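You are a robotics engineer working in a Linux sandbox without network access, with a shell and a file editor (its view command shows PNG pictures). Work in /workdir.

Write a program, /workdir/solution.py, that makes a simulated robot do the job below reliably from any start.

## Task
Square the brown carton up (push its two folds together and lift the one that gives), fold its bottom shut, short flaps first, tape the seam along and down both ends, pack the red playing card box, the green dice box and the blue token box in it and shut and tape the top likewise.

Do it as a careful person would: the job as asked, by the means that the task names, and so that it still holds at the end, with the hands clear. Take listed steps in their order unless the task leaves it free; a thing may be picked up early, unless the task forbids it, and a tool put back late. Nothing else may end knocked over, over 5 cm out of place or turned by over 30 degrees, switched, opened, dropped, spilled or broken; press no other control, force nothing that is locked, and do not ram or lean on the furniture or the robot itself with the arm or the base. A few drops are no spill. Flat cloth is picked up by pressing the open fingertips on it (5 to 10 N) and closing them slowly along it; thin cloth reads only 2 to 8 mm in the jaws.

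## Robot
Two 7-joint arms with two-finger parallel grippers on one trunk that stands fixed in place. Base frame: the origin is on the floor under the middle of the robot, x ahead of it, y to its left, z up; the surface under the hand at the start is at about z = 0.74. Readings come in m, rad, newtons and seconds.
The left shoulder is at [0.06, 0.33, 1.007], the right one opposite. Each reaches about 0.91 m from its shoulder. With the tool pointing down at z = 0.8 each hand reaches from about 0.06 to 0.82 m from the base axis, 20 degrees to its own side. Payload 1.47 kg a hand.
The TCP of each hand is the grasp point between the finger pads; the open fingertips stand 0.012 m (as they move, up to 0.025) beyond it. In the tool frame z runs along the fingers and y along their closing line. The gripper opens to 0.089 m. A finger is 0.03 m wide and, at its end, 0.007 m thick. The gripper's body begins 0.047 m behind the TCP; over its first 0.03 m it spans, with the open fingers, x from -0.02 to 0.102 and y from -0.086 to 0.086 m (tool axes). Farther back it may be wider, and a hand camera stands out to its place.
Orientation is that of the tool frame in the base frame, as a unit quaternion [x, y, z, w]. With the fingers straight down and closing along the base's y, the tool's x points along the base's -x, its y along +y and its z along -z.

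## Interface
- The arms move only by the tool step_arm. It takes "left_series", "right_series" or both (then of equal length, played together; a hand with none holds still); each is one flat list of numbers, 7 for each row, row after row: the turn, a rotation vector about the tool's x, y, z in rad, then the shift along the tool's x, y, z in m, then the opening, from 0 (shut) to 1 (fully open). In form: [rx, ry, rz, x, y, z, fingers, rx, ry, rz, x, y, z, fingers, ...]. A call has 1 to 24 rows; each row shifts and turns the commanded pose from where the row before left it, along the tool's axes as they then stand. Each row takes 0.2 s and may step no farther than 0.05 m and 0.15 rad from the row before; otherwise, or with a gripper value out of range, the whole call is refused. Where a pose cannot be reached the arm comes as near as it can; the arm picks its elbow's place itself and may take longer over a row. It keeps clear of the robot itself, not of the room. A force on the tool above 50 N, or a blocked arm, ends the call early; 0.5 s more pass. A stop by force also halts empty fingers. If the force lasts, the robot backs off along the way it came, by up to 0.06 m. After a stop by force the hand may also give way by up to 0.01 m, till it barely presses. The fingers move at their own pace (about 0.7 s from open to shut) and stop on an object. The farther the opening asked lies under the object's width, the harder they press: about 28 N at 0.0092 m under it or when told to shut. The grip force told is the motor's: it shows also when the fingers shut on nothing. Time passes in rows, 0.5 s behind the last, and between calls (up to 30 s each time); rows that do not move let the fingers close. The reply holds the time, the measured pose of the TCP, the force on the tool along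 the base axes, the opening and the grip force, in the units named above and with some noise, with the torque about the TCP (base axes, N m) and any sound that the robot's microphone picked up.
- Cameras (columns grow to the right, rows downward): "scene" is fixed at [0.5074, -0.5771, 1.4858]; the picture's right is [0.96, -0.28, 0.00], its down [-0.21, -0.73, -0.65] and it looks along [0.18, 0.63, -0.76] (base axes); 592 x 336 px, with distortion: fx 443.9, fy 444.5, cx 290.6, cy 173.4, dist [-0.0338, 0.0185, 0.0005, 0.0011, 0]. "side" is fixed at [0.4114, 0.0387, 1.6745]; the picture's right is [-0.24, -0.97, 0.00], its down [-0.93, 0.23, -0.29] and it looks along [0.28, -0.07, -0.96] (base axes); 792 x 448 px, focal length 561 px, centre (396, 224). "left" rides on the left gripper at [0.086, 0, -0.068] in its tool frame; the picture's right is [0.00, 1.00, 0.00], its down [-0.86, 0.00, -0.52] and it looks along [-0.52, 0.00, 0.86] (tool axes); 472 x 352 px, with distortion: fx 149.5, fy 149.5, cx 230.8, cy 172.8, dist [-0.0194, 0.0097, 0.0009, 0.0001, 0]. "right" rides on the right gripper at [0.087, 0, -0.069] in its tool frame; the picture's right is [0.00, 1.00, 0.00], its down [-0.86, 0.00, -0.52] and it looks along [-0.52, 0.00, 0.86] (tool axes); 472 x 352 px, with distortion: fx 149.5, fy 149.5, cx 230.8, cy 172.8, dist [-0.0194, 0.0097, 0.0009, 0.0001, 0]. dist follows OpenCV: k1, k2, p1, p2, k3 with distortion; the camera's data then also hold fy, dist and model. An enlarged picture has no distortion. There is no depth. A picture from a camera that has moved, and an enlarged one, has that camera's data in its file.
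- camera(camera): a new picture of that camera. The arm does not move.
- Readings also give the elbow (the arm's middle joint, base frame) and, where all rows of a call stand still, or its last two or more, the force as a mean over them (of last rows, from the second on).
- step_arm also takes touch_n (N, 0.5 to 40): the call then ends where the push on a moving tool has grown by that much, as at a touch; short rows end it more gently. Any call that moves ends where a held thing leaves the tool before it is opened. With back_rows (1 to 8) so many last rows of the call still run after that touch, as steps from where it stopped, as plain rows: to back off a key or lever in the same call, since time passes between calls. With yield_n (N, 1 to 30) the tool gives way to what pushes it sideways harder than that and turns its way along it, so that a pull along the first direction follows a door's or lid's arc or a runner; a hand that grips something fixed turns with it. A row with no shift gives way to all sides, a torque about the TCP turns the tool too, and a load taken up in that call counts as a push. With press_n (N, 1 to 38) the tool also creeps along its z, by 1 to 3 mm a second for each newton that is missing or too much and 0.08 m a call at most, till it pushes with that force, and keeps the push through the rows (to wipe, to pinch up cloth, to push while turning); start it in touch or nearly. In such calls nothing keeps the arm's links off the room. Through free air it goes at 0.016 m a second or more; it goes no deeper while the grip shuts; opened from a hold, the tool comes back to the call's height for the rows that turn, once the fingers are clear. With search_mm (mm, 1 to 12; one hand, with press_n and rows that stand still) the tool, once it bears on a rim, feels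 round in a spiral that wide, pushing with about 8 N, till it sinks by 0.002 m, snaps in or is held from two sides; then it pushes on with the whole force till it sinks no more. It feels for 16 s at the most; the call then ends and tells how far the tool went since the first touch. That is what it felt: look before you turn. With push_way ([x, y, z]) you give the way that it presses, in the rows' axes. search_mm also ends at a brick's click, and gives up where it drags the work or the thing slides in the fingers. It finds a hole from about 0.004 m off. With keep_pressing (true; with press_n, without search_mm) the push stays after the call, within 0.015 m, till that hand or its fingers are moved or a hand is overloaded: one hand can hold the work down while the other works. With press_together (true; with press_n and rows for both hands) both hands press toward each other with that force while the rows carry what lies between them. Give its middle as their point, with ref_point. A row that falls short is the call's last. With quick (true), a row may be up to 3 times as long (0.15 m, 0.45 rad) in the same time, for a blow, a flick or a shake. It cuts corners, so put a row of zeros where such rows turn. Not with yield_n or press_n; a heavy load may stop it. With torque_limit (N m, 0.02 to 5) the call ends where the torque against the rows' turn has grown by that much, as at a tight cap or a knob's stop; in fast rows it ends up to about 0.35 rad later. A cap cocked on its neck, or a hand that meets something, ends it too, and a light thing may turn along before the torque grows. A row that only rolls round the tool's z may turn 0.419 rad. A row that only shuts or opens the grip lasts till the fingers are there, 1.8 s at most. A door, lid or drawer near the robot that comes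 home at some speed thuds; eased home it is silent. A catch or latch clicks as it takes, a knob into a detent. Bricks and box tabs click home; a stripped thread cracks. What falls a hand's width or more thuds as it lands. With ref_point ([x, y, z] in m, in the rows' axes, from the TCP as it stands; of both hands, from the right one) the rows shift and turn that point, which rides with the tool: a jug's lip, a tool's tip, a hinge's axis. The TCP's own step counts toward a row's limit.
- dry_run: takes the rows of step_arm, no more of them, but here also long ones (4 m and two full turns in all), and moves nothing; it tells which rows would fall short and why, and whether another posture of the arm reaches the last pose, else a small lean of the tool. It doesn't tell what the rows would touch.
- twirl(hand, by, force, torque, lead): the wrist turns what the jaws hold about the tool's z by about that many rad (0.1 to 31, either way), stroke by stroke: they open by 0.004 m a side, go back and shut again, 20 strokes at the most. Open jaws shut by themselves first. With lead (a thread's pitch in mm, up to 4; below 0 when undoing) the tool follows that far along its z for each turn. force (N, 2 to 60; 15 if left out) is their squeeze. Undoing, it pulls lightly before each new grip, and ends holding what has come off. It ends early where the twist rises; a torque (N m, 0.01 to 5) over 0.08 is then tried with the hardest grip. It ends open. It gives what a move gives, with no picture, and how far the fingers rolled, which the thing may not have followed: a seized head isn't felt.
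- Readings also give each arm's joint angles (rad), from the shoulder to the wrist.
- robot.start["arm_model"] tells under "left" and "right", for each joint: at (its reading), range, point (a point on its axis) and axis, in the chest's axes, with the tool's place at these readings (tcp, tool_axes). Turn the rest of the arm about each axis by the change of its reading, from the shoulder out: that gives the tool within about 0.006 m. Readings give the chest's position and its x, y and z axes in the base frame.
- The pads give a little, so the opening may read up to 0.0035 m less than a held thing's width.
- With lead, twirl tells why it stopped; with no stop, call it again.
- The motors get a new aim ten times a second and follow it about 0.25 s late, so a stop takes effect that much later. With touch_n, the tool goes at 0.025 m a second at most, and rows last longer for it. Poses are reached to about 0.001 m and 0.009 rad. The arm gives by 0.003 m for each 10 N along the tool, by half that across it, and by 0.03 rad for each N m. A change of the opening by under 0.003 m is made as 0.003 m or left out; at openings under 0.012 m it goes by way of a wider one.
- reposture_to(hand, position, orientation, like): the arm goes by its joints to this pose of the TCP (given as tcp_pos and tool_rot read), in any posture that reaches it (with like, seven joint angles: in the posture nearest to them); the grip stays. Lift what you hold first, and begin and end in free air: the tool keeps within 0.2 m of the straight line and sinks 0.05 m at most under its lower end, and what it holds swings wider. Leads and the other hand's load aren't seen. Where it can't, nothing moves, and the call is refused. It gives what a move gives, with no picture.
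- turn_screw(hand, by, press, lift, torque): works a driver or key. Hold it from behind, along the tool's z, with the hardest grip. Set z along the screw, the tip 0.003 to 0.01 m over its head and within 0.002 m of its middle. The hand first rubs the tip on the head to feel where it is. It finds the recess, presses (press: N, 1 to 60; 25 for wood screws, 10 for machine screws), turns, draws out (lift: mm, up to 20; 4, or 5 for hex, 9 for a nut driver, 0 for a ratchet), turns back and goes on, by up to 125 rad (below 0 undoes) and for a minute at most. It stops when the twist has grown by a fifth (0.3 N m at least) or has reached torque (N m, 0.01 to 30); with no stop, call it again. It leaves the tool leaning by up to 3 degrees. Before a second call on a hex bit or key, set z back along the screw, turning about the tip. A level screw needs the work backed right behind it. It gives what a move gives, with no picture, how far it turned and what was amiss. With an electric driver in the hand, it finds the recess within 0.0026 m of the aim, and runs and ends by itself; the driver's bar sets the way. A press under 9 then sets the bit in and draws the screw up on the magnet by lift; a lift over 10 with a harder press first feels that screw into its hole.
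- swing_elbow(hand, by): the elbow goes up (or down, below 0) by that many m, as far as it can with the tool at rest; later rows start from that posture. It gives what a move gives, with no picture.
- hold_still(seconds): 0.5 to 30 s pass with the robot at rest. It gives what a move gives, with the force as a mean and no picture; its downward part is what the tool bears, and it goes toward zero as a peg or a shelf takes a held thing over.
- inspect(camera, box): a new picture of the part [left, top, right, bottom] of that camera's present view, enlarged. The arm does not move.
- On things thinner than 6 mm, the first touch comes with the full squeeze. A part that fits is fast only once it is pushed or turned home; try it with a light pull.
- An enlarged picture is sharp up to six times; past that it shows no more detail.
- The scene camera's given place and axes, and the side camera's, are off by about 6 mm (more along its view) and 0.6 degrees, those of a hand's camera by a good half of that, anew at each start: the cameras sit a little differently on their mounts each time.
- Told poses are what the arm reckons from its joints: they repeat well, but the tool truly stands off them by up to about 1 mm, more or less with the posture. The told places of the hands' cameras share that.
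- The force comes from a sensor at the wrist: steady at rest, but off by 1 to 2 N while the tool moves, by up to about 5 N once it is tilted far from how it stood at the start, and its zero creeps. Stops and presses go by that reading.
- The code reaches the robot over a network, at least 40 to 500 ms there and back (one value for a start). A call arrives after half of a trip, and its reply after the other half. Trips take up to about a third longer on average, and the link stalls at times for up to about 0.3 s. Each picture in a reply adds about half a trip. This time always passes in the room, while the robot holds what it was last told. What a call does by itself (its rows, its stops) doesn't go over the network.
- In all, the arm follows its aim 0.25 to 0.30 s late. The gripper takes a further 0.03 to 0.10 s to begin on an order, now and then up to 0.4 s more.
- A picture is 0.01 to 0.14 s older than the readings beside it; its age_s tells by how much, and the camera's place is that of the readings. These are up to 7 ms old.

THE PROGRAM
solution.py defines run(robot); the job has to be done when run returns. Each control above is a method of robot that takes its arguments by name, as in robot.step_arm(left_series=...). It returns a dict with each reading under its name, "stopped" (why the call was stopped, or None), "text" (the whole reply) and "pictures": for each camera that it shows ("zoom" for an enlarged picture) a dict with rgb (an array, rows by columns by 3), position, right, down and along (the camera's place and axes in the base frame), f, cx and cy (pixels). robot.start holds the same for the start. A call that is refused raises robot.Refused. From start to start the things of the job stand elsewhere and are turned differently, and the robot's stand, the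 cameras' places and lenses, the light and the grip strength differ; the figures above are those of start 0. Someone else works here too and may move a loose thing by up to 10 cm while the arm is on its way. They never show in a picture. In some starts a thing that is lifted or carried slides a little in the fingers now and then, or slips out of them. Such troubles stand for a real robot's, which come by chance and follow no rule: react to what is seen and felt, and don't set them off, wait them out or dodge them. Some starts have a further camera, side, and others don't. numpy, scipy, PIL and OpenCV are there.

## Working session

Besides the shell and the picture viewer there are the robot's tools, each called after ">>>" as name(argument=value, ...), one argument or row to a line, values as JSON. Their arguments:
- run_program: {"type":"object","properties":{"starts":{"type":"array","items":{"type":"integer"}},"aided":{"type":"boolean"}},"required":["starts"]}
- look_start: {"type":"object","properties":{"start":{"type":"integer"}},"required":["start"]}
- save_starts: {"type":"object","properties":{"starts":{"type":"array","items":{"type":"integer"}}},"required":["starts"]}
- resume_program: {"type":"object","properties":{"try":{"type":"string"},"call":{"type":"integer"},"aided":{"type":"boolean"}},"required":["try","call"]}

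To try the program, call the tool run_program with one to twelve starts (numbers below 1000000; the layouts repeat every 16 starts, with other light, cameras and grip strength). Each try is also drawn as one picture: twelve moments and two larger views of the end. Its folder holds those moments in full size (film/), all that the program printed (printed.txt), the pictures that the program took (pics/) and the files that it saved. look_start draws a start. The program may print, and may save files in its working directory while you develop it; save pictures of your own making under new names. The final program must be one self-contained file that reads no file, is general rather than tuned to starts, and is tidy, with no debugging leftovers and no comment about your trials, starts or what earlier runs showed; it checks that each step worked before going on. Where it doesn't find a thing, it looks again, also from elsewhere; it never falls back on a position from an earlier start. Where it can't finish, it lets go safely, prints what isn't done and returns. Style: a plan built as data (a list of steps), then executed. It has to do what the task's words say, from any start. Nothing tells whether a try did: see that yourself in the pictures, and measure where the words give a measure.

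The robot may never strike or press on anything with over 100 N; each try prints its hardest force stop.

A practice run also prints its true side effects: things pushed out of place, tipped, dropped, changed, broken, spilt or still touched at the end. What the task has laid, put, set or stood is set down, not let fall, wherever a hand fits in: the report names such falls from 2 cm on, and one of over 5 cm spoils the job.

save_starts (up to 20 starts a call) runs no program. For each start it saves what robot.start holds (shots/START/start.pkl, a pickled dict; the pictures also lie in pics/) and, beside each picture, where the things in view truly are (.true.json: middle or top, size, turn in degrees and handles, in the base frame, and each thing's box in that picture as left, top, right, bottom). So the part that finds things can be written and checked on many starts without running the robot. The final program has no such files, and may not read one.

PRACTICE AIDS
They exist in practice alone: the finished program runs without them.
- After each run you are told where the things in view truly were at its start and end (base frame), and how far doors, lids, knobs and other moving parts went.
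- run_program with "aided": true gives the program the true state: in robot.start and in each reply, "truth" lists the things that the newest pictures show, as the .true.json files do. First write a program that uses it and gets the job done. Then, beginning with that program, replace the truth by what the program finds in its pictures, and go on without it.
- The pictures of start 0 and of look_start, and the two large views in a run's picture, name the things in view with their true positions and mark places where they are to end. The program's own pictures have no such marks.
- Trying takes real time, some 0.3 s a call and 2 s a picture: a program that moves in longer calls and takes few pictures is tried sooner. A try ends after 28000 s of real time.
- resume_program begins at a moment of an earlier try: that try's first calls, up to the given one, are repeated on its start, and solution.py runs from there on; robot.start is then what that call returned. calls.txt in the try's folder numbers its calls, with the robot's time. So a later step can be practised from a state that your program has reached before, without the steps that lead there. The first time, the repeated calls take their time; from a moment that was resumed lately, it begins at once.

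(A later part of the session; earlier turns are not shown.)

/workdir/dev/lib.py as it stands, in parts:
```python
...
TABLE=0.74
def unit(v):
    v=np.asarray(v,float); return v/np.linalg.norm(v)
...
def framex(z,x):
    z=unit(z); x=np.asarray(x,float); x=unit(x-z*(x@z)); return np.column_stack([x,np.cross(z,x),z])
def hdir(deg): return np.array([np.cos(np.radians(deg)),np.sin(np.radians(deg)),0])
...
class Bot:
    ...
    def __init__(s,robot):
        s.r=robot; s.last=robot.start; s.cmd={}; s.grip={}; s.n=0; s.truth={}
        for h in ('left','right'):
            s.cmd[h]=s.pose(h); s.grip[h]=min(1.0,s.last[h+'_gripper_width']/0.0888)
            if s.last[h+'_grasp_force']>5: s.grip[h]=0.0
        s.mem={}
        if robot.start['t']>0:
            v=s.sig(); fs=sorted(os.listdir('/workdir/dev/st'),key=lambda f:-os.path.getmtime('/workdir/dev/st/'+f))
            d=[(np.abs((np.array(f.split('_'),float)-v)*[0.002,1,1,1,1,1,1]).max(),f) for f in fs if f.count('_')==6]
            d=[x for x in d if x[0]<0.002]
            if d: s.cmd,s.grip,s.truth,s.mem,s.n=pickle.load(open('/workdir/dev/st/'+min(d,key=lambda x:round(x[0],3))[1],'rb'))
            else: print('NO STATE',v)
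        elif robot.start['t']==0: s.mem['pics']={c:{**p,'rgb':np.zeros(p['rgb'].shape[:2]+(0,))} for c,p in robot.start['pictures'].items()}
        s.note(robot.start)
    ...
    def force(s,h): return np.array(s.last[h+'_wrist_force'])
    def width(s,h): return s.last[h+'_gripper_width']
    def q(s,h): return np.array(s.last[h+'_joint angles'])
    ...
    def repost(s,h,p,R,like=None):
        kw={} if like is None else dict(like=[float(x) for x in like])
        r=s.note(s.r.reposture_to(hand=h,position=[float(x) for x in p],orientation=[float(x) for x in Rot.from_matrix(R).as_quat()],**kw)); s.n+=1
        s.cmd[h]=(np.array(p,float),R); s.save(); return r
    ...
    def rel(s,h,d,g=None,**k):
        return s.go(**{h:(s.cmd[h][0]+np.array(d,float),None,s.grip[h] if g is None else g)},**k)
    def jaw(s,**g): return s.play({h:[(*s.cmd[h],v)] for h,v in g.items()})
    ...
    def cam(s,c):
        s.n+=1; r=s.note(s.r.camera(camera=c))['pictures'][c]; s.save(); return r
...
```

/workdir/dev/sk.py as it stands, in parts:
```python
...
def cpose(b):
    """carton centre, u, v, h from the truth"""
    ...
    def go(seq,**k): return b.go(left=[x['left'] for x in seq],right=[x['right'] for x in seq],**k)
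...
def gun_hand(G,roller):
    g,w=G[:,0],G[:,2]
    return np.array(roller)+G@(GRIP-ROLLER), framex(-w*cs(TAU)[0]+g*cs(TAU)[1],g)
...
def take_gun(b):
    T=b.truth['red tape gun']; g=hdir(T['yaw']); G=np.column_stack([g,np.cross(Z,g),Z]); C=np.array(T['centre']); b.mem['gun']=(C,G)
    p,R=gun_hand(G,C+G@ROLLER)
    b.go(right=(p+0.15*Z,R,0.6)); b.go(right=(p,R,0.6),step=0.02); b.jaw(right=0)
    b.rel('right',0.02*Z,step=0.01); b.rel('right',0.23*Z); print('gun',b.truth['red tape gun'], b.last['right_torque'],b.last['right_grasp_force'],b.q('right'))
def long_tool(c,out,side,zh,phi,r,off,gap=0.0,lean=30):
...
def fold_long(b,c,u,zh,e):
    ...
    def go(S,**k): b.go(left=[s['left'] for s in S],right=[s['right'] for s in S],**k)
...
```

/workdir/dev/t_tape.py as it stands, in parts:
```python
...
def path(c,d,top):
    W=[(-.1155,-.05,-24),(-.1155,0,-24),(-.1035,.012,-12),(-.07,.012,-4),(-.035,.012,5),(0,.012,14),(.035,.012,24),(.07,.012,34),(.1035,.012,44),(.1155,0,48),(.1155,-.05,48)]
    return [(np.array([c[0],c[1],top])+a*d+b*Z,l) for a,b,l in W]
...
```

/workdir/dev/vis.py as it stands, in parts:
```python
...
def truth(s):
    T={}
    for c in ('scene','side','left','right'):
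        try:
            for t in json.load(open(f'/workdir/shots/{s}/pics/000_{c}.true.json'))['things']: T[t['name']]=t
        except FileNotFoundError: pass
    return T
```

>>> resume_program(
  try="026_start9",
  call=65,
  aided=true,
)

```text
start 9: the program ran to its end; ended at 193 s after 12 calls; force stops 0; side effects: none; picture: runs/028_start9/film.png
truly, at the start (base frame, m): brown carton middle [0.554, -0.09, 0.742], turned -97.0 degrees; red playing card box middle [0.437, 0.085, 0.75], turned 177.0 degrees; brown carton inside top [0.515, -0.085, 0.813], turned -97.0 degrees; green dice box middle [0.586, 0.078, 0.758], turned -167.0 degrees; blue token box middle [0.704, 0.138, 0.756], turned 75.0 degrees; brown carton back wall middle [0.536, -0.229, 0.751], turned to 178.0 degrees (shut 90.0, open 0.0); brown carton back bottom flap middle [0.455, -0.219, 0.751], turned to 0.0 degrees (shut 90.0, open 0.0); brown carton back top flap middle [0.616, -0.24, 0.751], turned to 0.0 degrees (shut 90.0, open 0.0); brown carton right top flap middle [0.609, -0.269, 0.744], turned to -0.0 degrees (shut 90.0, open 0.0); brown carton left wall middle [0.558, -0.06, 0.748], turned to 2.0 degrees (shut 90.0, open 0.0); brown carton front bottom flap middle [0.473, -0.08, 0.742], turned to 0.0 degrees (shut 90.0, open 0.0); brown carton front top flap middle [0.635, -0.101, 0.742], turned to 0.0 degrees (shut 90.0, open 0.0); brown carton left bottom flap middle [0.481, -0.05, 0.748], turned to 0.0 degrees (shut 90.0, open 0.0); brown carton left top flap middle [0.635, -0.07, 0.748], turned to 0.0 degrees (shut 90.0, open 0.0); red tape gun middle [0.72, -0.455, 0.769], turned -10.0 degrees; valve spool middle [0.561, -0.615, 0.764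], turned -87.0 degrees
truly, at the end (base frame, m): brown carton middle [0.479, -0.111, 0.856], turned -96.0 degrees; red playing card box middle [0.437, 0.085, 0.75], turned 177.0 degrees; brown carton inside top [0.55, -0.119, 0.896], turned -96.0 degrees; green dice box middle [0.586, 0.078, 0.758], turned -167.0 degrees; blue token box middle [0.704, 0.138, 0.756], turned 75.0 degrees; brown carton left bottom flap middle [0.557, -0.054, 0.898], turned to 89.8 degrees (shut 90.0, open 0.0); brown carton right bottom flap middle [0.543, -0.186, 0.895], turned to 95.8 degrees (shut 90.0, open 0.0); brown carton right wall middle [0.539, -0.221, 0.856], turned to 89.2 degrees (shut 90.0, open 0.0); brown carton left wall middle [0.562, -0.019, 0.856], turned to 89.2 degrees (shut 90.0, open 0.0); brown carton front bottom flap middle [0.478, -0.111, 0.938], turned to -1.5 degrees (shut 90.0, open 0.0); brown carton back bottom flap middle [0.622, -0.129, 0.938], turned to -0.5 degrees (shut 90.0, open 0.0); brown carton back wall middle [0.621, -0.129, 0.856], turned to 90.8 degrees (shut 90.0, open 0.0); brown carton right top flap middle [0.538, -0.221, 0.779], turned to -0.0 degrees (shut 90.0, open 0.0); brown carton left top flap middle [0.562, -0.019, 0.779], turned to -0.0 degrees (shut 90.0, open 0.0); brown carton front top flap middle [0.479, -0.111, 0.775], turned to 1.0 degrees (shut 90.0, open 0.0); brown carton back top flap middle [0.621, -0.129, 0.775], turned to 0.6 degrees (shut 90.0, open 0.0)
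truly, parts that move: brown carton back wall turns from 90 (shut) to 0 (open) degrees: 178 at the start, 87.2 to 178 on the way, 90.8 at the end; brown carton back bottom flap turns from 90 (shut) to 0 (open) degrees: 0 at the start, -0.5 to 0 on the way, -0.5 at the end; brown carton back top flap turns from 90 (shut) to 0 (open) degrees: 0 at the start, 0 to 1 on the way, 0.6 at the end; brown carton right top flap turns from 90 (shut) to 0 (open) degrees: -0 at the start, -0 to -0 on the way, -0 at the end; brown carton left wall turns from 90 (shut) to 0 (open) degrees: 2 at the start, 2 to 92.8 on the way, 89.2 at the end; brown carton front bottom flap turns from 90 (shut) to 0 (open) degrees: 0 at the start, -1.6 to 0 on the way, -1.5 at the end; brown carton front top flap turns from 90 (shut) to 0 (open) degrees: 0 at the start, 0 to 1 on the way, 1 at the end; brown carton left bottom flap turns from 90 (shut) to 0 (open) degrees: 0 at the start, 0 to 160.2 on the way, 89.8 at the end
64 held L [0.8 2.1 3.4] R [ 0.3 -2.7  6.4] c [ 0.55  -0.122  0.856] yaw -96.9 h [-0. -0. -1.] bb=0.0 fb=-0.5 lb=90.4 lw=90.1 rb=89.7 
64 held L [0.9 2.1 3.2] R [ 0.5 -2.5  6.3] c [ 0.55  -0.122  0.856] yaw -96.9 h [-0. -0. -1.] bb=0.0 fb=-0.5 lb=90.5 lw=90.1 rb=89.9 
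65 55 L [-0.1  0.9 -0.3] R [ 0.5 -0.1 -0.4] c [ 0.55  -0.118  0.856] yaw -97.0 h [-0. -0. -1.] bb=0.0 fb=-1.3 lb=59.8 lw=89.1 rb=59.8 
66 135 L [ 0.8 -0.4  3.9] R [0.7 1.6 3.8] c [ 0.55  -0.118  0.856] yaw -96.7 h [-0. -0. -1.] bb=0.0 fb=-1.3 lb=128.7 lw=89.1 rb=140.3 
67 145 L [ 0.3 -1.1  2.6] R [0.1 1.9 2.6] c [ 0.55  -0.118  0.856] yaw -96.7 h [-0. -0. -1.] bb=0.0 fb=-1.3 lb=137.9 lw=89.1 rb=151.0 
68 55 L [-0.3  0.3 -0.3] R [ 0.5  0.3 -0.2] c [ 0.55  -0.119  0.856] yaw -97.0 h [-0. -0. -1.] bb=-0.4 fb=-1.3 lb=74.4 lw=89.0 rb=81.7 
69 145 L [-0.1 -2.5  1.8] R [1.2 2.  2.4] c [ 0.55  -0.12   0.856] yaw -97.0 h [-0. -0. -1.] bb=-0.4 fb=-1.5 lb=141.3 lw=89.0 rb=149.8 
70 155 L [-0.7 -1.6  3.1] R [1.2 2.8 1.7] c [ 0.55  -0.12   0.856] yaw -97.0 h [-0. -0. -1.] bb=-0.4 fb=-1.6 lb=150.8 lw=89.2 rb=159.5 
71 165 L [ 0.6 -2.2  1.9] R [0.1 3.1 1.5] c [ 0.55  -0.119  0.856] yaw -97.0 h [-0. -0. -1.] bb=-0.4 fb=-1.5 lb=160.2 lw=89.3 rb=169.9 
72 60 L [0.1 0.  0. ] R [ 0.7  0.  -0.2] c [ 0.55  -0.12   0.856] yaw -96.9 h [-0. -0. -1.] bb=-0.5 fb=-1.5 lb=89.8 lw=89.2 rb=95.8 
73 off L [ 0.1  0.4 -0.4] R [ 0.7  0.1 -0.3] c [ 0.55  -0.12   0.856] yaw -96.9 h [-0. -0. -1.] bb=-0.5 fb=-1.5 lb=89.8 lw=89.2 rb=95.8 
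73 later L [ 0.2  0.  -0.1] R [ 0.6  0.2 -0.2] c [ 0.55  -0.12   0.856] yaw -96.9 h [-0. -0. -1.] bb=-0.5 fb=-1.5 lb=89.8 lw=89.2 rb=95.8
```

```bash
cd /workdir
tail -3 runs/028_start9/calls.txt
cat > solution.py <<'E'
import sys,time; sys.path.insert(0,'/workdir/dev')
from sk import *
def run(robot):
    b=Bot(robot)
    b.go(left=(b.cmd['left'][0]+[0,0.05,0.08],None),right=(b.cmd['right'][0]+[0,-0.05,0.08],None))
    b.cam('scene'); c,u,v,h=cpose(b); u=unit(u*[1,1,0]); zh=TABLE+0.116+0.0455
    fold_long(b,c,u,zh,'bottom')
    b.cam('scene')
    b.repost('right',[0.5,-0.4,1.05],framex(-Z,X),[0,-0.2,0,2,0,1.3,0]); b.cam('right')
    T=b.truth['red tape gun']; g=hdir(T['yaw']); G=np.column_stack([g,np.cross(Z,g),Z]); C=np.array(T['centre']); b.mem['gun']=(C,G)
    p,R=gun_hand(G,C+G@ROLLER)
    def sg(tag): t=b.truth['red tape gun']; print(b.n,tag,t['centre'],t['tilt'],t['handles'],b.force('right'),b.last['right_torque'],b.last['right_grasp_force'],b.width('right'),np.round(b.q('right'),1))
    b.go(right=(p+0.15*Z,R,0.6)); b.go(right=(p,R,0.6),step=0.02); sg('at'); b.jaw(right=0); sg('shut'); b.cam('right')
    for i in range(4): b.rel('right',0.01*Z,step=0.005); sg('lift')
    b.rel('right',0.2*Z); sg('up')
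E
```

```text
75 170.9 s step_arm
76 172.1 s step_arm
77 192.8 s hold_still
```

>>> resume_program(
  try="028_start9",
  call=76,
  aided=true,
)

```text
start 9: the program ran to its end; ended at 205 s after 22 calls; force stops 0; side effects: prize carton back bottom is still touched; prize carton front bottom is still touched; prize tape gun is still touched; picture: runs/029_start9/film.png
truly, at the start (base frame, m): brown carton middle [0.554, -0.09, 0.742], turned -97.0 degrees; red playing card box middle [0.437, 0.085, 0.75], turned 177.0 degrees; brown carton inside top [0.515, -0.085, 0.813], turned -97.0 degrees; green dice box middle [0.586, 0.078, 0.758], turned -167.0 degrees; blue token box middle [0.704, 0.138, 0.756], turned 75.0 degrees; brown carton back wall middle [0.536, -0.229, 0.751], turned to 178.0 degrees (shut 90.0, open 0.0); brown carton back bottom flap middle [0.455, -0.219, 0.751], turned to 0.0 degrees (shut 90.0, open 0.0); brown carton back top flap middle [0.616, -0.24, 0.751], turned to 0.0 degrees (shut 90.0, open 0.0); brown carton right top flap middle [0.609, -0.269, 0.744], turned to -0.0 degrees (shut 90.0, open 0.0); brown carton left wall middle [0.558, -0.06, 0.748], turned to 2.0 degrees (shut 90.0, open 0.0); brown carton front bottom flap middle [0.473, -0.08, 0.742], turned to 0.0 degrees (shut 90.0, open 0.0); brown carton front top flap middle [0.635, -0.101, 0.742], turned to 0.0 degrees (shut 90.0, open 0.0); brown carton left bottom flap middle [0.481, -0.05, 0.748], turned to 0.0 degrees (shut 90.0, open 0.0); brown carton left top flap middle [0.635, -0.07, 0.748], turned to 0.0 degrees (shut 90.0, open 0.0); red tape gun middle [0.72, -0.455, 0.769], turned -10.0 degrees; valve spool middle [0.561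, -0.615, 0.764], turned -87.0 degrees
truly, at the end (base frame, m): brown carton middle [0.488, -0.088, 0.856], turned -119.0 degrees; red playing card box middle [0.437, 0.085, 0.75], turned 177.0 degrees; brown carton inside top [0.551, -0.122, 0.896], turned -119.0 degrees; green dice box middle [0.586, 0.078, 0.758], turned -167.0 degrees; blue token box middle [0.704, 0.138, 0.756], turned 75.0 degrees; brown carton left bottom flap middle [0.582, -0.064, 0.898], turned to 90.0 degrees (shut 90.0, open 0.0); brown carton front bottom flap middle [0.519, -0.105, 0.902], turned to 90.3 degrees (shut 90.0, open 0.0); brown carton back bottom flap middle [0.582, -0.14, 0.904], turned to 87.4 degrees (shut 90.0, open 0.0); red tape gun middle [0.721, -0.454, 1.001], turned -10.0 degrees; brown carton left wall middle [0.599, -0.033, 0.856], turned to 89.8 degrees (shut 90.0, open 0.0); brown carton right bottom flap middle [0.519, -0.18, 0.895], turned to 95.7 degrees (shut 90.0, open 0.0); brown carton back wall middle [0.614, -0.157, 0.856], turned to 90.2 degrees (shut 90.0, open 0.0); brown carton left top flap middle [0.599, -0.033, 0.779], turned to -0.0 degrees (shut 90.0, open 0.0); brown carton right wall middle [0.502, -0.212, 0.856], turned to 89.8 degrees (shut 90.0, open 0.0); brown carton front top flap middle [0.487, -0.088, 0.775], turned to -0.4 degrees (shut 90.0, open 0.0); brown carton back top flap middle [0.612, -0.156, 0.775], turned to 2.3 degrees (shut 90.0, open 0.0)
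truly, parts that move: brown carton back wall turns from 90 (shut) to 0 (open) degrees: 178 at the start, 87.4 to 178 on the way, 90.2 at the end; brown carton back bottom flap turns from 90 (shut) to 0 (open) degrees: 0 at the start, -0.5 to 88.3 on the way, 87.4 at the end; brown carton back top flap turns from 90 (shut) to 0 (open) degrees: 0 at the start, 0 to 2.3 on the way, 2.3 at the end; brown carton right top flap turns from 90 (shut) to 0 (open) degrees: -0 at the start, -0 to -0 on the way, -0 at the end; brown carton left wall turns from 90 (shut) to 0 (open) degrees: 2 at the start, 2 to 92.6 on the way, 89.8 at the end; brown carton front bottom flap turns from 90 (shut) to 0 (open) degrees: 0 at the start, -1.6 to 90.3 on the way, 90.3 at the end; brown carton front top flap turns from 90 (shut) to 0 (open) degrees: 0 at the start, -0.4 to 1.1 on the way, -0.4 at the end; brown carton left bottom flap turns from 90 (shut) to 0 (open) degrees: 0 at the start, 0 to 160.2 on the way, 90 at the end
78 30 L [-4.6  4.6  0.1] R [ 5.8 -4.5  0.2] c [ 0.549 -0.121  0.857] yaw -108.6 h [ 0. -0. -1.] bb=20.1 fb=21.2 lb=89.7 lw=92.6 rb=95.7 
79 60 L [-4.8  2.8  3.2] R [ 6.2 -2.3  3. ] c [ 0.549 -0.122  0.856] yaw -117.3 h [-0. -0. -1.] bb=50.1 fb=48.4 lb=89.7 lw=92.6 rb=95.7 
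80 80 L [-3.9  0.1  4.5] R [ 4.8 -0.4  4.4] c [ 0.549 -0.122  0.856] yaw -118.5 h [-0. -0. -1.] bb=73.1 fb=72.8 lb=89.7 lw=90.0 rb=95.7 
81 shut L [-1.5  1.1  4. ] R [3.3 0.1 4.5] c [ 0.549 -0.122  0.856] yaw -118.5 h [-0. -0. -1.] bb=87.9 fb=88.5 lb=89.7 lw=89.8 rb=95.7 
82 press L [-2.4  2.4  7. ] R [ 3.4 -0.1  4.3] c [ 0.55  -0.122  0.856] yaw -118.5 h [-0. -0. -1.] bb=88.3 fb=90.3 lb=90.0 lw=89.8 rb=95.7 
83 right off L [-1.2  1.3  7.2] R [ 0.9 -0.3 -0.1] c [ 0.55  -0.122  0.856] yaw -118.6 h [-0. -0. -1.] bb=87.3 fb=90.3 lb=90.0 lw=89.8 rb=95.7 
88 at [0.72, -0.455, 0.769] 0 [[0.625, -0.456, 0.769]] [ 0.1  1.5 -0.2] [-0.19, -0.04, -0.14] 0.0 0.0531 [-0.3  0.6  0.2  2.1  0.3 -0.2 -0.3]
89 shut [0.72, -0.454, 0.769] 0 [[0.625, -0.454, 0.769]] [ 0.   0.4 -0.2] [-0.17, -0.09, -0.25] 23.8 0.0221 [-0.3  0.6  0.2  2.1  0.3 -0.2 -0.3]
91 lift [0.72, -0.454, 0.776] 3 [[0.626, -0.455, 0.781]] [ 0.1  1.  -4.4] [-0.22, 0.21, -0.14] 24.5 0.0221 [-0.3  0.6  0.1  2.1  0.3 -0.2 -0.3]
92 lift [0.721, -0.453, 0.785] 7 [[0.627, -0.454, 0.796]] [ 0.   1.4 -4.3] [-0.22, 0.13, -0.08] 23.9 0.0221 [-0.3  0.6  0.1  2.2  0.3 -0.2 -0.3]
93 lift [0.721, -0.454, 0.792] 9 [[0.627, -0.455, 0.808]] [ 0.   1.2 -4.5] [-0.21, 0.23, -0.14] 24.0 0.0221 [-0.3  0.5  0.1  2.2  0.3 -0.2 -0.3]
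94 lift [0.722, -0.454, 0.802] 11 [[0.629, -0.455, 0.819]] [ 0.3  1.3 -4.8] [-0.2, 0.29, -0.13] 23.9 0.0221 [-0.3  0.5  0.1  2.2  0.3 -0.1 -0.3]
95 up [0.721, -0.454, 1.001] 11 [[0.628, -0.455, 1.019]] [ 0.2  1.6 -4.6] [-0.23, 0.28, -0.15] 24.0 0.0221 [-0.1  0.1 -0.1  2.1  0.1  0.4 -0.1]
```

```bash
cd /workdir; echo ------; cat dev/lib.py; echo ------; cat dev/sk.py; echo ------; cat solution.py
```

```text
------
import numpy as np, time, os, pickle, hashlib
from scipy.spatial.transform import Rotation as Rot, Slerp
np.set_printoptions(precision=4, suppress=True, linewidth=160)
Z=np.array([0,0,1.]); X=np.array([1.,0,0]); Y=np.array([0,1.,0])
TABLE=0.74
def unit(v):
    v=np.asarray(v,float); return v/np.linalg.norm(v)
def rot(axis,deg): return Rot.from_rotvec(unit(axis)*np.radians(deg)).as_matrix()
def frame(z,y):
    z=unit(z); y=np.asarray(y,float); y=unit(y-z*(y@z)); return np.column_stack([np.cross(y,z),y,z])
def framex(z,x):
    z=unit(z); x=np.asarray(x,float); x=unit(x-z*(x@z)); return np.column_stack([x,np.cross(z,x),z])
def hdir(deg): return np.array([np.cos(np.radians(deg)),np.sin(np.radians(deg)),0])
def rv(R): return Rot.from_matrix(R).as_rotvec()
def ex(v): return Rot.from_rotvec(v).as_matrix()
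class Bot:
    strict=True
    def __init__(s,robot):
        s.r=robot; s.last=robot.start; s.cmd={}; s.grip={}; s.n=0; s.truth={}
        for h in ('left','right'):
            s.cmd[h]=s.pose(h); s.grip[h]=min(1.0,s.last[h+'_gripper_width']/0.0888)
            if s.last[h+'_grasp_force']>5: s.grip[h]=0.0
        s.mem={}
        if robot.start['t']>0:
            v=s.sig(); fs=sorted(os.listdir('/workdir/dev/st'),key=lambda f:-os.path.getmtime('/workdir/dev/st/'+f))
            d=[(np.abs((np.array(f.split('_'),float)-v)*[0.002,1,1,1,1,1,1]).max(),f) for f in fs if f.count('_')==6]
            d=[x for x in d if x[0]<0.002]
            if d: s.cmd,s.grip,s.truth,s.mem,s.n=pickle.load(open('/workdir/dev/st/'+min(d,key=lambda x:round(x[0],3))[1],'rb'))
            else: print('NO STATE',v)
        elif robot.start['t']==0: s.mem['pics']={c:{**p,'rgb':np.zeros(p['rgb'].shape[:2]+(0,))} for c,p in robot.start['pictures'].items()}
        s.note(robot.start)
    def sig(s): return np.r_[s.last['t'],s.last['left_tcp_pos'],s.last['right_tcp_pos']]
    def key(s): return '/workdir/dev/st/'+'_'.join('%.4f'%x for x in s.sig())
    def save(s): pickle.dump((s.cmd,s.grip,s.truth,s.mem,s.n),open(s.key(),'wb'))
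    def note(s,r):
        if 'left_tcp_pos' in r or 'right_tcp_pos' in r: s.last={**s.last,**r}
        for t in r.get('truth') or []:
            k=t['name'].replace('brown carton ',''); s.truth[k]=t; s.mem.setdefault('seen',{})[k]=s.last['t']
        return r
    def pose(s,h): return np.array(s.last[h+'_tcp_pos'],float), Rot.from_quat(s.last[h+'_tool_rot']).as_matrix()
    def force(s,h): return np.array(s.last[h+'_wrist_force'])
    def width(s,h): return s.last[h+'_gripper_width']
    def q(s,h): return np.array(s.last[h+'_joint angles'])
    def sync(s,h): s.cmd[h]=s.pose(h)
    def play(s,paths,**kw):
        """paths: hand -> list of (p,R,g) one per row"""
        n=max(len(v) for v in paths.values())
        paths={h:list(v)+[v[-1]]*(n-len(v)) for h,v in paths.items()}
        r=None
        for a in range(0,n,24):
            args={}
            for h,v in paths.items():
                p,R=s.cmd[h]; rows=[]
                for (p2,R2,g) in v[a:a+24]:
                    rows+=list(rv(R.T@R2))+list(R.T@(p2-p))+[g]; p,R=p2,R2
                args[h+'_series']=[float(x) for x in rows]; s.cmd[h]=(p,R); s.grip[h]=g
            r=s.note(s.r.step_arm(**args,**kw)); s.n+=1
            extra=[l for l in r['text'].split('\n') if not l.startswith(('t:','left_','right_','chest','left joints','right joints','stopped in','stops so far'))]
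            if extra: print('    TEXT',s.n,' | '.join(extra)[:300])
            s.short=any('short' in l for l in extra)
            if s.short:
                for h in paths: s.sync(h)
            if r['stopped'] or 'press_n' in kw or 'yield_n' in kw:
                for h in paths: s.sync(h)
            s.save()
            if r['stopped'] and 'touch_n' not in kw and 'torque_limit' not in kw and s.strict: s.st('ABORT'); s.cam('scene'); raise SystemExit
            if r['stopped'] or s.short: break
        return r
    def go(s,step=0.04,turn=0.13,hold=0,kw={},**ways):
        """ways: hand -> list of (p,R[,g]) waypoints (equal counts) or one"""
        ways={h:(w if isinstance(w,list) else [w]) for h,w in ways.items()}
        cur={h:(*s.cmd[h],s.grip[h]) for h in ways}; paths={h:[] for h in ways}
        for k in range(max(len(w) for w in ways.values())):
            n=1; tg={}
            for h,w in ways.items():
                t=w[min(k,len(w)-1)]; p,R,g=cur[h]
                tg[h]=(p if t[0] is None else np.array(t[0],float), R if t[1] is None else t[1], g if len(t)<3 else t[2])
                n=max(n,int(np.ceil(np.linalg.norm(tg[h][0]-p)/step-1e-6)),int(np.ceil(np.linalg.norm(rv(R.T@tg[h][1]))/turn-1e-6)))
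            for h in ways:
                p,R,g=cur[h]; d=rv(R.T@tg[h][1])
                paths[h]+=[(p+(tg[h][0]-p)*i/n,R@ex(d*i/n),tg[h][2]) for i in range(1,n+1)]; cur[h]=tg[h]
        for h in ways: paths[h]+=[paths[h][-1]]*hold
        return s.play(paths,**kw)
    def repost(s,h,p,R,like=None):
        kw={} if like is None else dict(like=[float(x) for x in like])
        r=s.note(s.r.reposture_to(hand=h,position=[float(x) for x in p],orientation=[float(x) for x in Rot.from_matrix(R).as_quat()],**kw)); s.n+=1
        s.cmd[h]=(np.array(p,float),R); s.save(); return r
    def ready(s):
        for h,k in(('left',1),('right',-1)): s.repost(h,[0.42,0.25*k,1.05],framex(-Z,X),[0.3,-0.2,0,2,0,1.3,0])
    def rel(s,h,d,g=None,**k):
        return s.go(**{h:(s.cmd[h][0]+np.array(d,float),None,s.grip[h] if g is None else g)},**k)
    def jaw(s,**g): return s.play({h:[(*s.cmd[h],v)] for h,v in g.items()})
    def st(s,tag='',hands=('left','right')):
        out=f"[{s.n}] {tag} t={s.last['t']:.0f} stop={s.last.get('stopped')}"
        for h in hands:
            p,R=s.pose(h); e=p-s.cmd[h][0]
            out+=f"\n   {h[0]} p={p} err={np.round(e*1e3,1)} {np.degrees(np.linalg.norm(rv(R.T@s.cmd[h][1]))):.1f}deg F={np.round(s.force(h),1)} w={s.width(h):.4f}"
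        print(out)
    def cam(s,c):
        s.n+=1; r=s.note(s.r.camera(camera=c))['pictures'][c]; s.save(); return r
    def zoom(s,c,pt,half,pic=None):
        pic=pic or s.mem['pics'][c]
        d=np.array(pt)-pic['position']; z=d@pic['along']; u=pic['cx']+pic['f']*(d@pic['right'])/z; v=pic['cy']+pic['f']*(d@pic['down'])/z
        k=pic['f']*half/z; H,W=pic['rgb'].shape[:2]
        box=[max(0,u-k),max(0,v-k),min(W,u+k),min(H,v+k)]
        s.n+=1; return s.note(s.r.inspect(camera=c,box=[int(b) for b in box]))['pictures']['zoom']
    def angles(s):
        print('   ',{k:t['now'] for k,t in s.truth.items() if 'now' in t}, {k:(t['centre'],t['yaw'],t['tilt']) for k,t in s.truth.items() if k in('brown carton','red tape gun')})
CAM=np.array([0.086,0,-0.068]); CAMALONG=unit([-0.52,0,0.86])
def eye(pos,target,xhint):
    """tool pose that puts the hand camera at pos looking at target; tool x towards xhint"""
    a=unit(np.array(target)-pos); e=unit(xhint-a*(xhint@a)); s,c=-CAMALONG[0],CAMALONG[2]
    R=framex(c*a+s*e, c*e-s*a); return np.array(pos)-R@CAM,R
def handzoom(b,h,pt,half):
    p,R=b.pose(h)
    pic=dict(position=p+R@CAM,along=R@CAMALONG,right=R[:,1],down=R@unit([-0.86,0,-0.52]),**{k:b.mem.get('pics',{}).get(h,DEFH)[k] for k in('f','cx','cy','rgb')})
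    return b.zoom(h,pt,half,pic)
DEFH=dict(f=149.5,cx=231,cy=173,rgb=np.zeros((352,472,3)))
GRIP=np.array([-0.058,-0.016,0.0025]); ROLLER=np.array([0.1415,-0.0505,0])
def gun_tool(roller,d,lean):
    """tool pose for roller centre, travel direction d, lean (deg, handle towards d)"""
    g=-(Z*np.cos(np.radians(lean))+d*np.sin(np.radians(lean))); z=np.cross(d,Z); w=-z; n=np.cross(w,g)
    G=np.column_stack([g,n,w]); return np.array(roller)+G@(GRIP-ROLLER), framex(z,-g)
def pick_gun(b):
    T=b.truth['red tape gun']; g=hdir(T['yaw']); n=np.cross(Z,g); C=np.array(T['centre']); b.mem['gun']=(C,g)
    p=C+GRIP[0]*g+GRIP[1]*n+GRIP[2]*Z; R=framex(-Z,-g)
    b.go(right=(p+0.1*Z,R,0.6)); b.sync('right'); b.go(right=(p,R,0.6),step=0.02); b.jaw(right=0)
    b.rel('right',0.02*Z,step=0.01); b.rel('right',0.23*Z); b.st('picked',['right']); print(b.truth['red tape gun'], b.last['right_torque'],b.last['right_grasp_force'])
------
from lib import *
def cs(a): return np.cos(np.radians(a)),np.sin(np.radians(a))
def cpose(b):
    """carton centre, u, v, h from the truth"""
    T=b.truth; c=lambda k:np.array(T[k]['centre']); ts=b.mem.get('seen',{})
    new=max(ts.values()); fresh=[k for k in T if ts.get(k)==new]
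    L={'brown carton':(0,-.07175,0),'back wall':(0,.07175,0),'left wall':(-.10175,0,0),'right wall':(.10175,0,0)}
    A=[];B=[]
    for k,p in L.items():
        if k in fresh: A.append(p); B.append(c(k))
    for w,(a,v,hh) in dict(front=(0,-.07175,.0455),back=(0,.07175,.0455),left=(-.10175,0,.041),right=(.10175,0,.041)).items():
        for e,s in(('top',1),('bottom',-1)):
            k=f'{w} {e} flap'
            if k in fresh: A.append((a,v,s*hh)); B.append(T[k]['pivot'])
    A=np.array(A)*[1,1,-1]; B=np.array(B); r=Rot.align_vectors(B-B.mean(0),A-A.mean(0))[0].as_matrix()
    cc=B.mean(0)-r@A.mean(0); res=np.abs(A@r.T+cc-B).max()
    if res>0.004: print('   cpose residual',res,len(A))
    return cc,r[:,0],r[:,1],-r[:,2]
def flaps(b,e=None):
    ts=b.mem['seen']; new=max(ts.values())
    return ' '.join(f"{k[:1]}{k.split()[1][0]}={t['now']}{'' if ts[k]==new else '?'}" for k,t in sorted(b.truth.items()) if 'now' in t and k!='back wall' and k!='right wall' and (e is None or e in k or 'wall' in k))
def show(b,tag,e=None):
    c,u,v,h=cpose(b)
    print(b.n,tag,'L',np.round(b.force('left'),1),'R',np.round(b.force('right'),1),'c',np.round(c,3),'yaw %.1f'%np.degrees(np.arctan2(u[1],u[0])),'h',np.round(h,2),flaps(b,e),(b.last['stopped'] or '')[:50])
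def tipz(g): return 0.0245-0.0122*g**2
def roll(b,c,u,half,z0,z1,ang,c1=None,beta=35,az0=None,g=0.65,reach=(0.116,0.0735),bite=0.004):
    """squeeze across u (pointing to the right hand) and roll the top away from the robot by ang"""
    f=np.cross(Z,u); az0=-ang/2 if az0 is None else az0; c=np.array([c[0],c[1],TABLE+z0]); c1=c if c1 is None else c1
    def hands(cc,az,gap,g=g):
        e=Z*cs(az)[0]+f*cs(az)[1]; out={}
        for hd,s in(('left',-1),('right',1)):
            R=framex(-s*u*cs(beta)[0]-e*cs(beta)[1],e); out[hd]=(cc+s*u*(half+gap)-R@np.array([0.015,0,tipz(g)]),R,g)
        return out
    def go(seq,**k): return b.go(left=[x['left'] for x in seq],right=[x['right'] for x in seq],**k)
    go([hands(c+0.12*Z,az0,0.06)]); b.st('pre'); go([hands(c,az0,0.025)],step=0.03); go([hands(c,az0,0.002),hands(c,az0,-bite)],step=0.006,hold=1); show(b,'squeezed')
    seq=[hands(c+0.015*Z,az0,-bite)]
    for a in np.linspace(0,ang,13)[1:]:
        k=a/ang; zz=max(z0*cs(a)[0]+z1*cs(a)[1],0)+0.015 if ang<=90 else 0.16
        cc=c*(1-k)+c1*k; seq.append(hands(np.array([cc[0],cc[1],TABLE+zz]),az0+a,-bite))
    go(seq,step=0.02,turn=0.14); show(b,'rolled')
    c1=np.array([c1[0],c1[1],TABLE+z1]); go([hands(c1,az0+ang,-bite)],step=0.004,hold=1); show(b,'down')
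    b.strict=False; go([hands(c1,az0+ang,0.004,g+.1)],step=0.004); b.strict=True; go([hands(c1,az0+ang,0.03),hands(c1+0.1*Z,az0+ang,0.07)],step=0.02); show(b,'free')
def flap_tool(c,out,half,zh,phi,r,tilt,g,gap=0.0):
    """finger pressing the flap whose hinge is at c+half*out, height zh, folded in by phi"""
    co,si=cs(phi); along=Z*co-out*si; n=out*co+Z*si
    R=framex(-Z*cs(tilt)[0]-out*cs(tilt)[1],out)
    tip=np.array([c[0],c[1],zh])+half*out+r*along+n*(0.00175+gap+0.015*abs(R[:,0]@n))
    return tip-R[:,2]*tipz(g),R,g
TAU=35
def gunG(d,lean):
    g=-(Z*cs(lean)[0]+d*cs(lean)[1]); w=-np.cross(d,Z); return np.column_stack([g,np.cross(w,g),w])
def gun_hand(G,roller):
    g,w=G[:,0],G[:,2]
    return np.array(roller)+G@(GRIP-ROLLER), framex(-w*cs(TAU)[0]+g*cs(TAU)[1],g)
def gun_pose(roller,d,lean): return gun_hand(gunG(d,lean),roller)
def take_gun(b):
    T=b.truth['red tape gun']; g=hdir(T['yaw']); G=np.column_stack([g,np.cross(Z,g),Z]); C=np.array(T['centre']); b.mem['gun']=(C,G)
    p,R=gun_hand(G,C+G@ROLLER)
    b.go(right=(p+0.15*Z,R,0.6)); b.go(right=(p,R,0.6),step=0.02); b.jaw(right=0)
    b.rel('right',0.02*Z,step=0.01); b.rel('right',0.23*Z); print('gun',b.truth['red tape gun'], b.last['right_torque'],b.last['right_grasp_force'],b.q('right'))
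def long_tool(c,out,side,zh,phi,r,off,gap=0.0,lean=30):
    co,si=cs(phi); along=Z*co-out*si; n=out*co+Z*si
    R=framex(-Z*cs(lean)[0]-side*cs(lean)[1],out*np.sign(out[0]))
    tip=np.array([c[0],c[1],zh])+0.07175*out+off*side+r*along+n*(0.00175+gap+0.015*abs(R[:,0]@n)+0.006*abs(R[:,1]@n))
    return tip-R[:,2]*0.0245,R,0
def fold_long(b,c,u,zh,e):
    f=np.cross(Z,u)
    def both(phi,gap=0,r=0.05,rl=None,lead=0): return dict(left=long_tool(c,-f,-u,zh,phi,rl or r,0.035,gap),right=long_tool(c,f,u,zh,min(90,phi+lead),r,0.025,gap))
    def go(S,**k): b.go(left=[s['left'] for s in S],right=[s['right'] for s in S],**k)
    go([both(0,0.03,0.14)]); go([both(0,0.015)],step=0.03)
    for a0,a1 in((0,30),(30,60),(60,80)):
        go([both(a) for a in np.arange(a0,a1+1,10)],step=0.01,hold=2); show(b,a1,e)
    go([both(83,rl=0.06,lead=7),both(87,rl=0.0715,lead=7),both(90,-0.002,rl=0.0715)],step=0.006,hold=2); show(b,'shut',e)
    b.rel('left',-0.005*Z,step=0.003,hold=2); show(b,'press',e)
    b.rel('right',0.1*Z+0.05*u); show(b,'right off',e)
------
import sys,time; sys.path.insert(0,'/workdir/dev')
from sk import *
def run(robot):
    b=Bot(robot)
    b.go(left=(b.cmd['left'][0]+[0,0.05,0.08],None),right=(b.cmd['right'][0]+[0,-0.05,0.08],None))
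    b.cam('scene'); c,u,v,h=cpose(b); u=unit(u*[1,1,0]); zh=TABLE+0.116+0.0455
    fold_long(b,c,u,zh,'bottom')
    b.cam('scene')
    b.repost('right',[0.5,-0.4,1.05],framex(-Z,X),[0,-0.2,0,2,0,1.3,0]); b.cam('right')
    T=b.truth['red tape gun']; g=hdir(T['yaw']); G=np.column_stack([g,np.cross(Z,g),Z]); C=np.array(T['centre']); b.mem['gun']=(C,G)
    p,R=gun_hand(G,C+G@ROLLER)
    def sg(tag): t=b.truth['red tape gun']; print(b.n,tag,t['centre'],t['tilt'],t['handles'],b.force('right'),b.last['right_torque'],b.last['right_grasp_force'],b.width('right'),np.round(b.q('right'),1))
    b.go(right=(p+0.15*Z,R,0.6)); b.go(right=(p,R,0.6),step=0.02); sg('at'); b.jaw(right=0); sg('shut'); b.cam('right')
    for i in range(4): b.rel('right',0.01*Z,step=0.005); sg('lift')
    b.rel('right',0.2*Z); sg('up')
```

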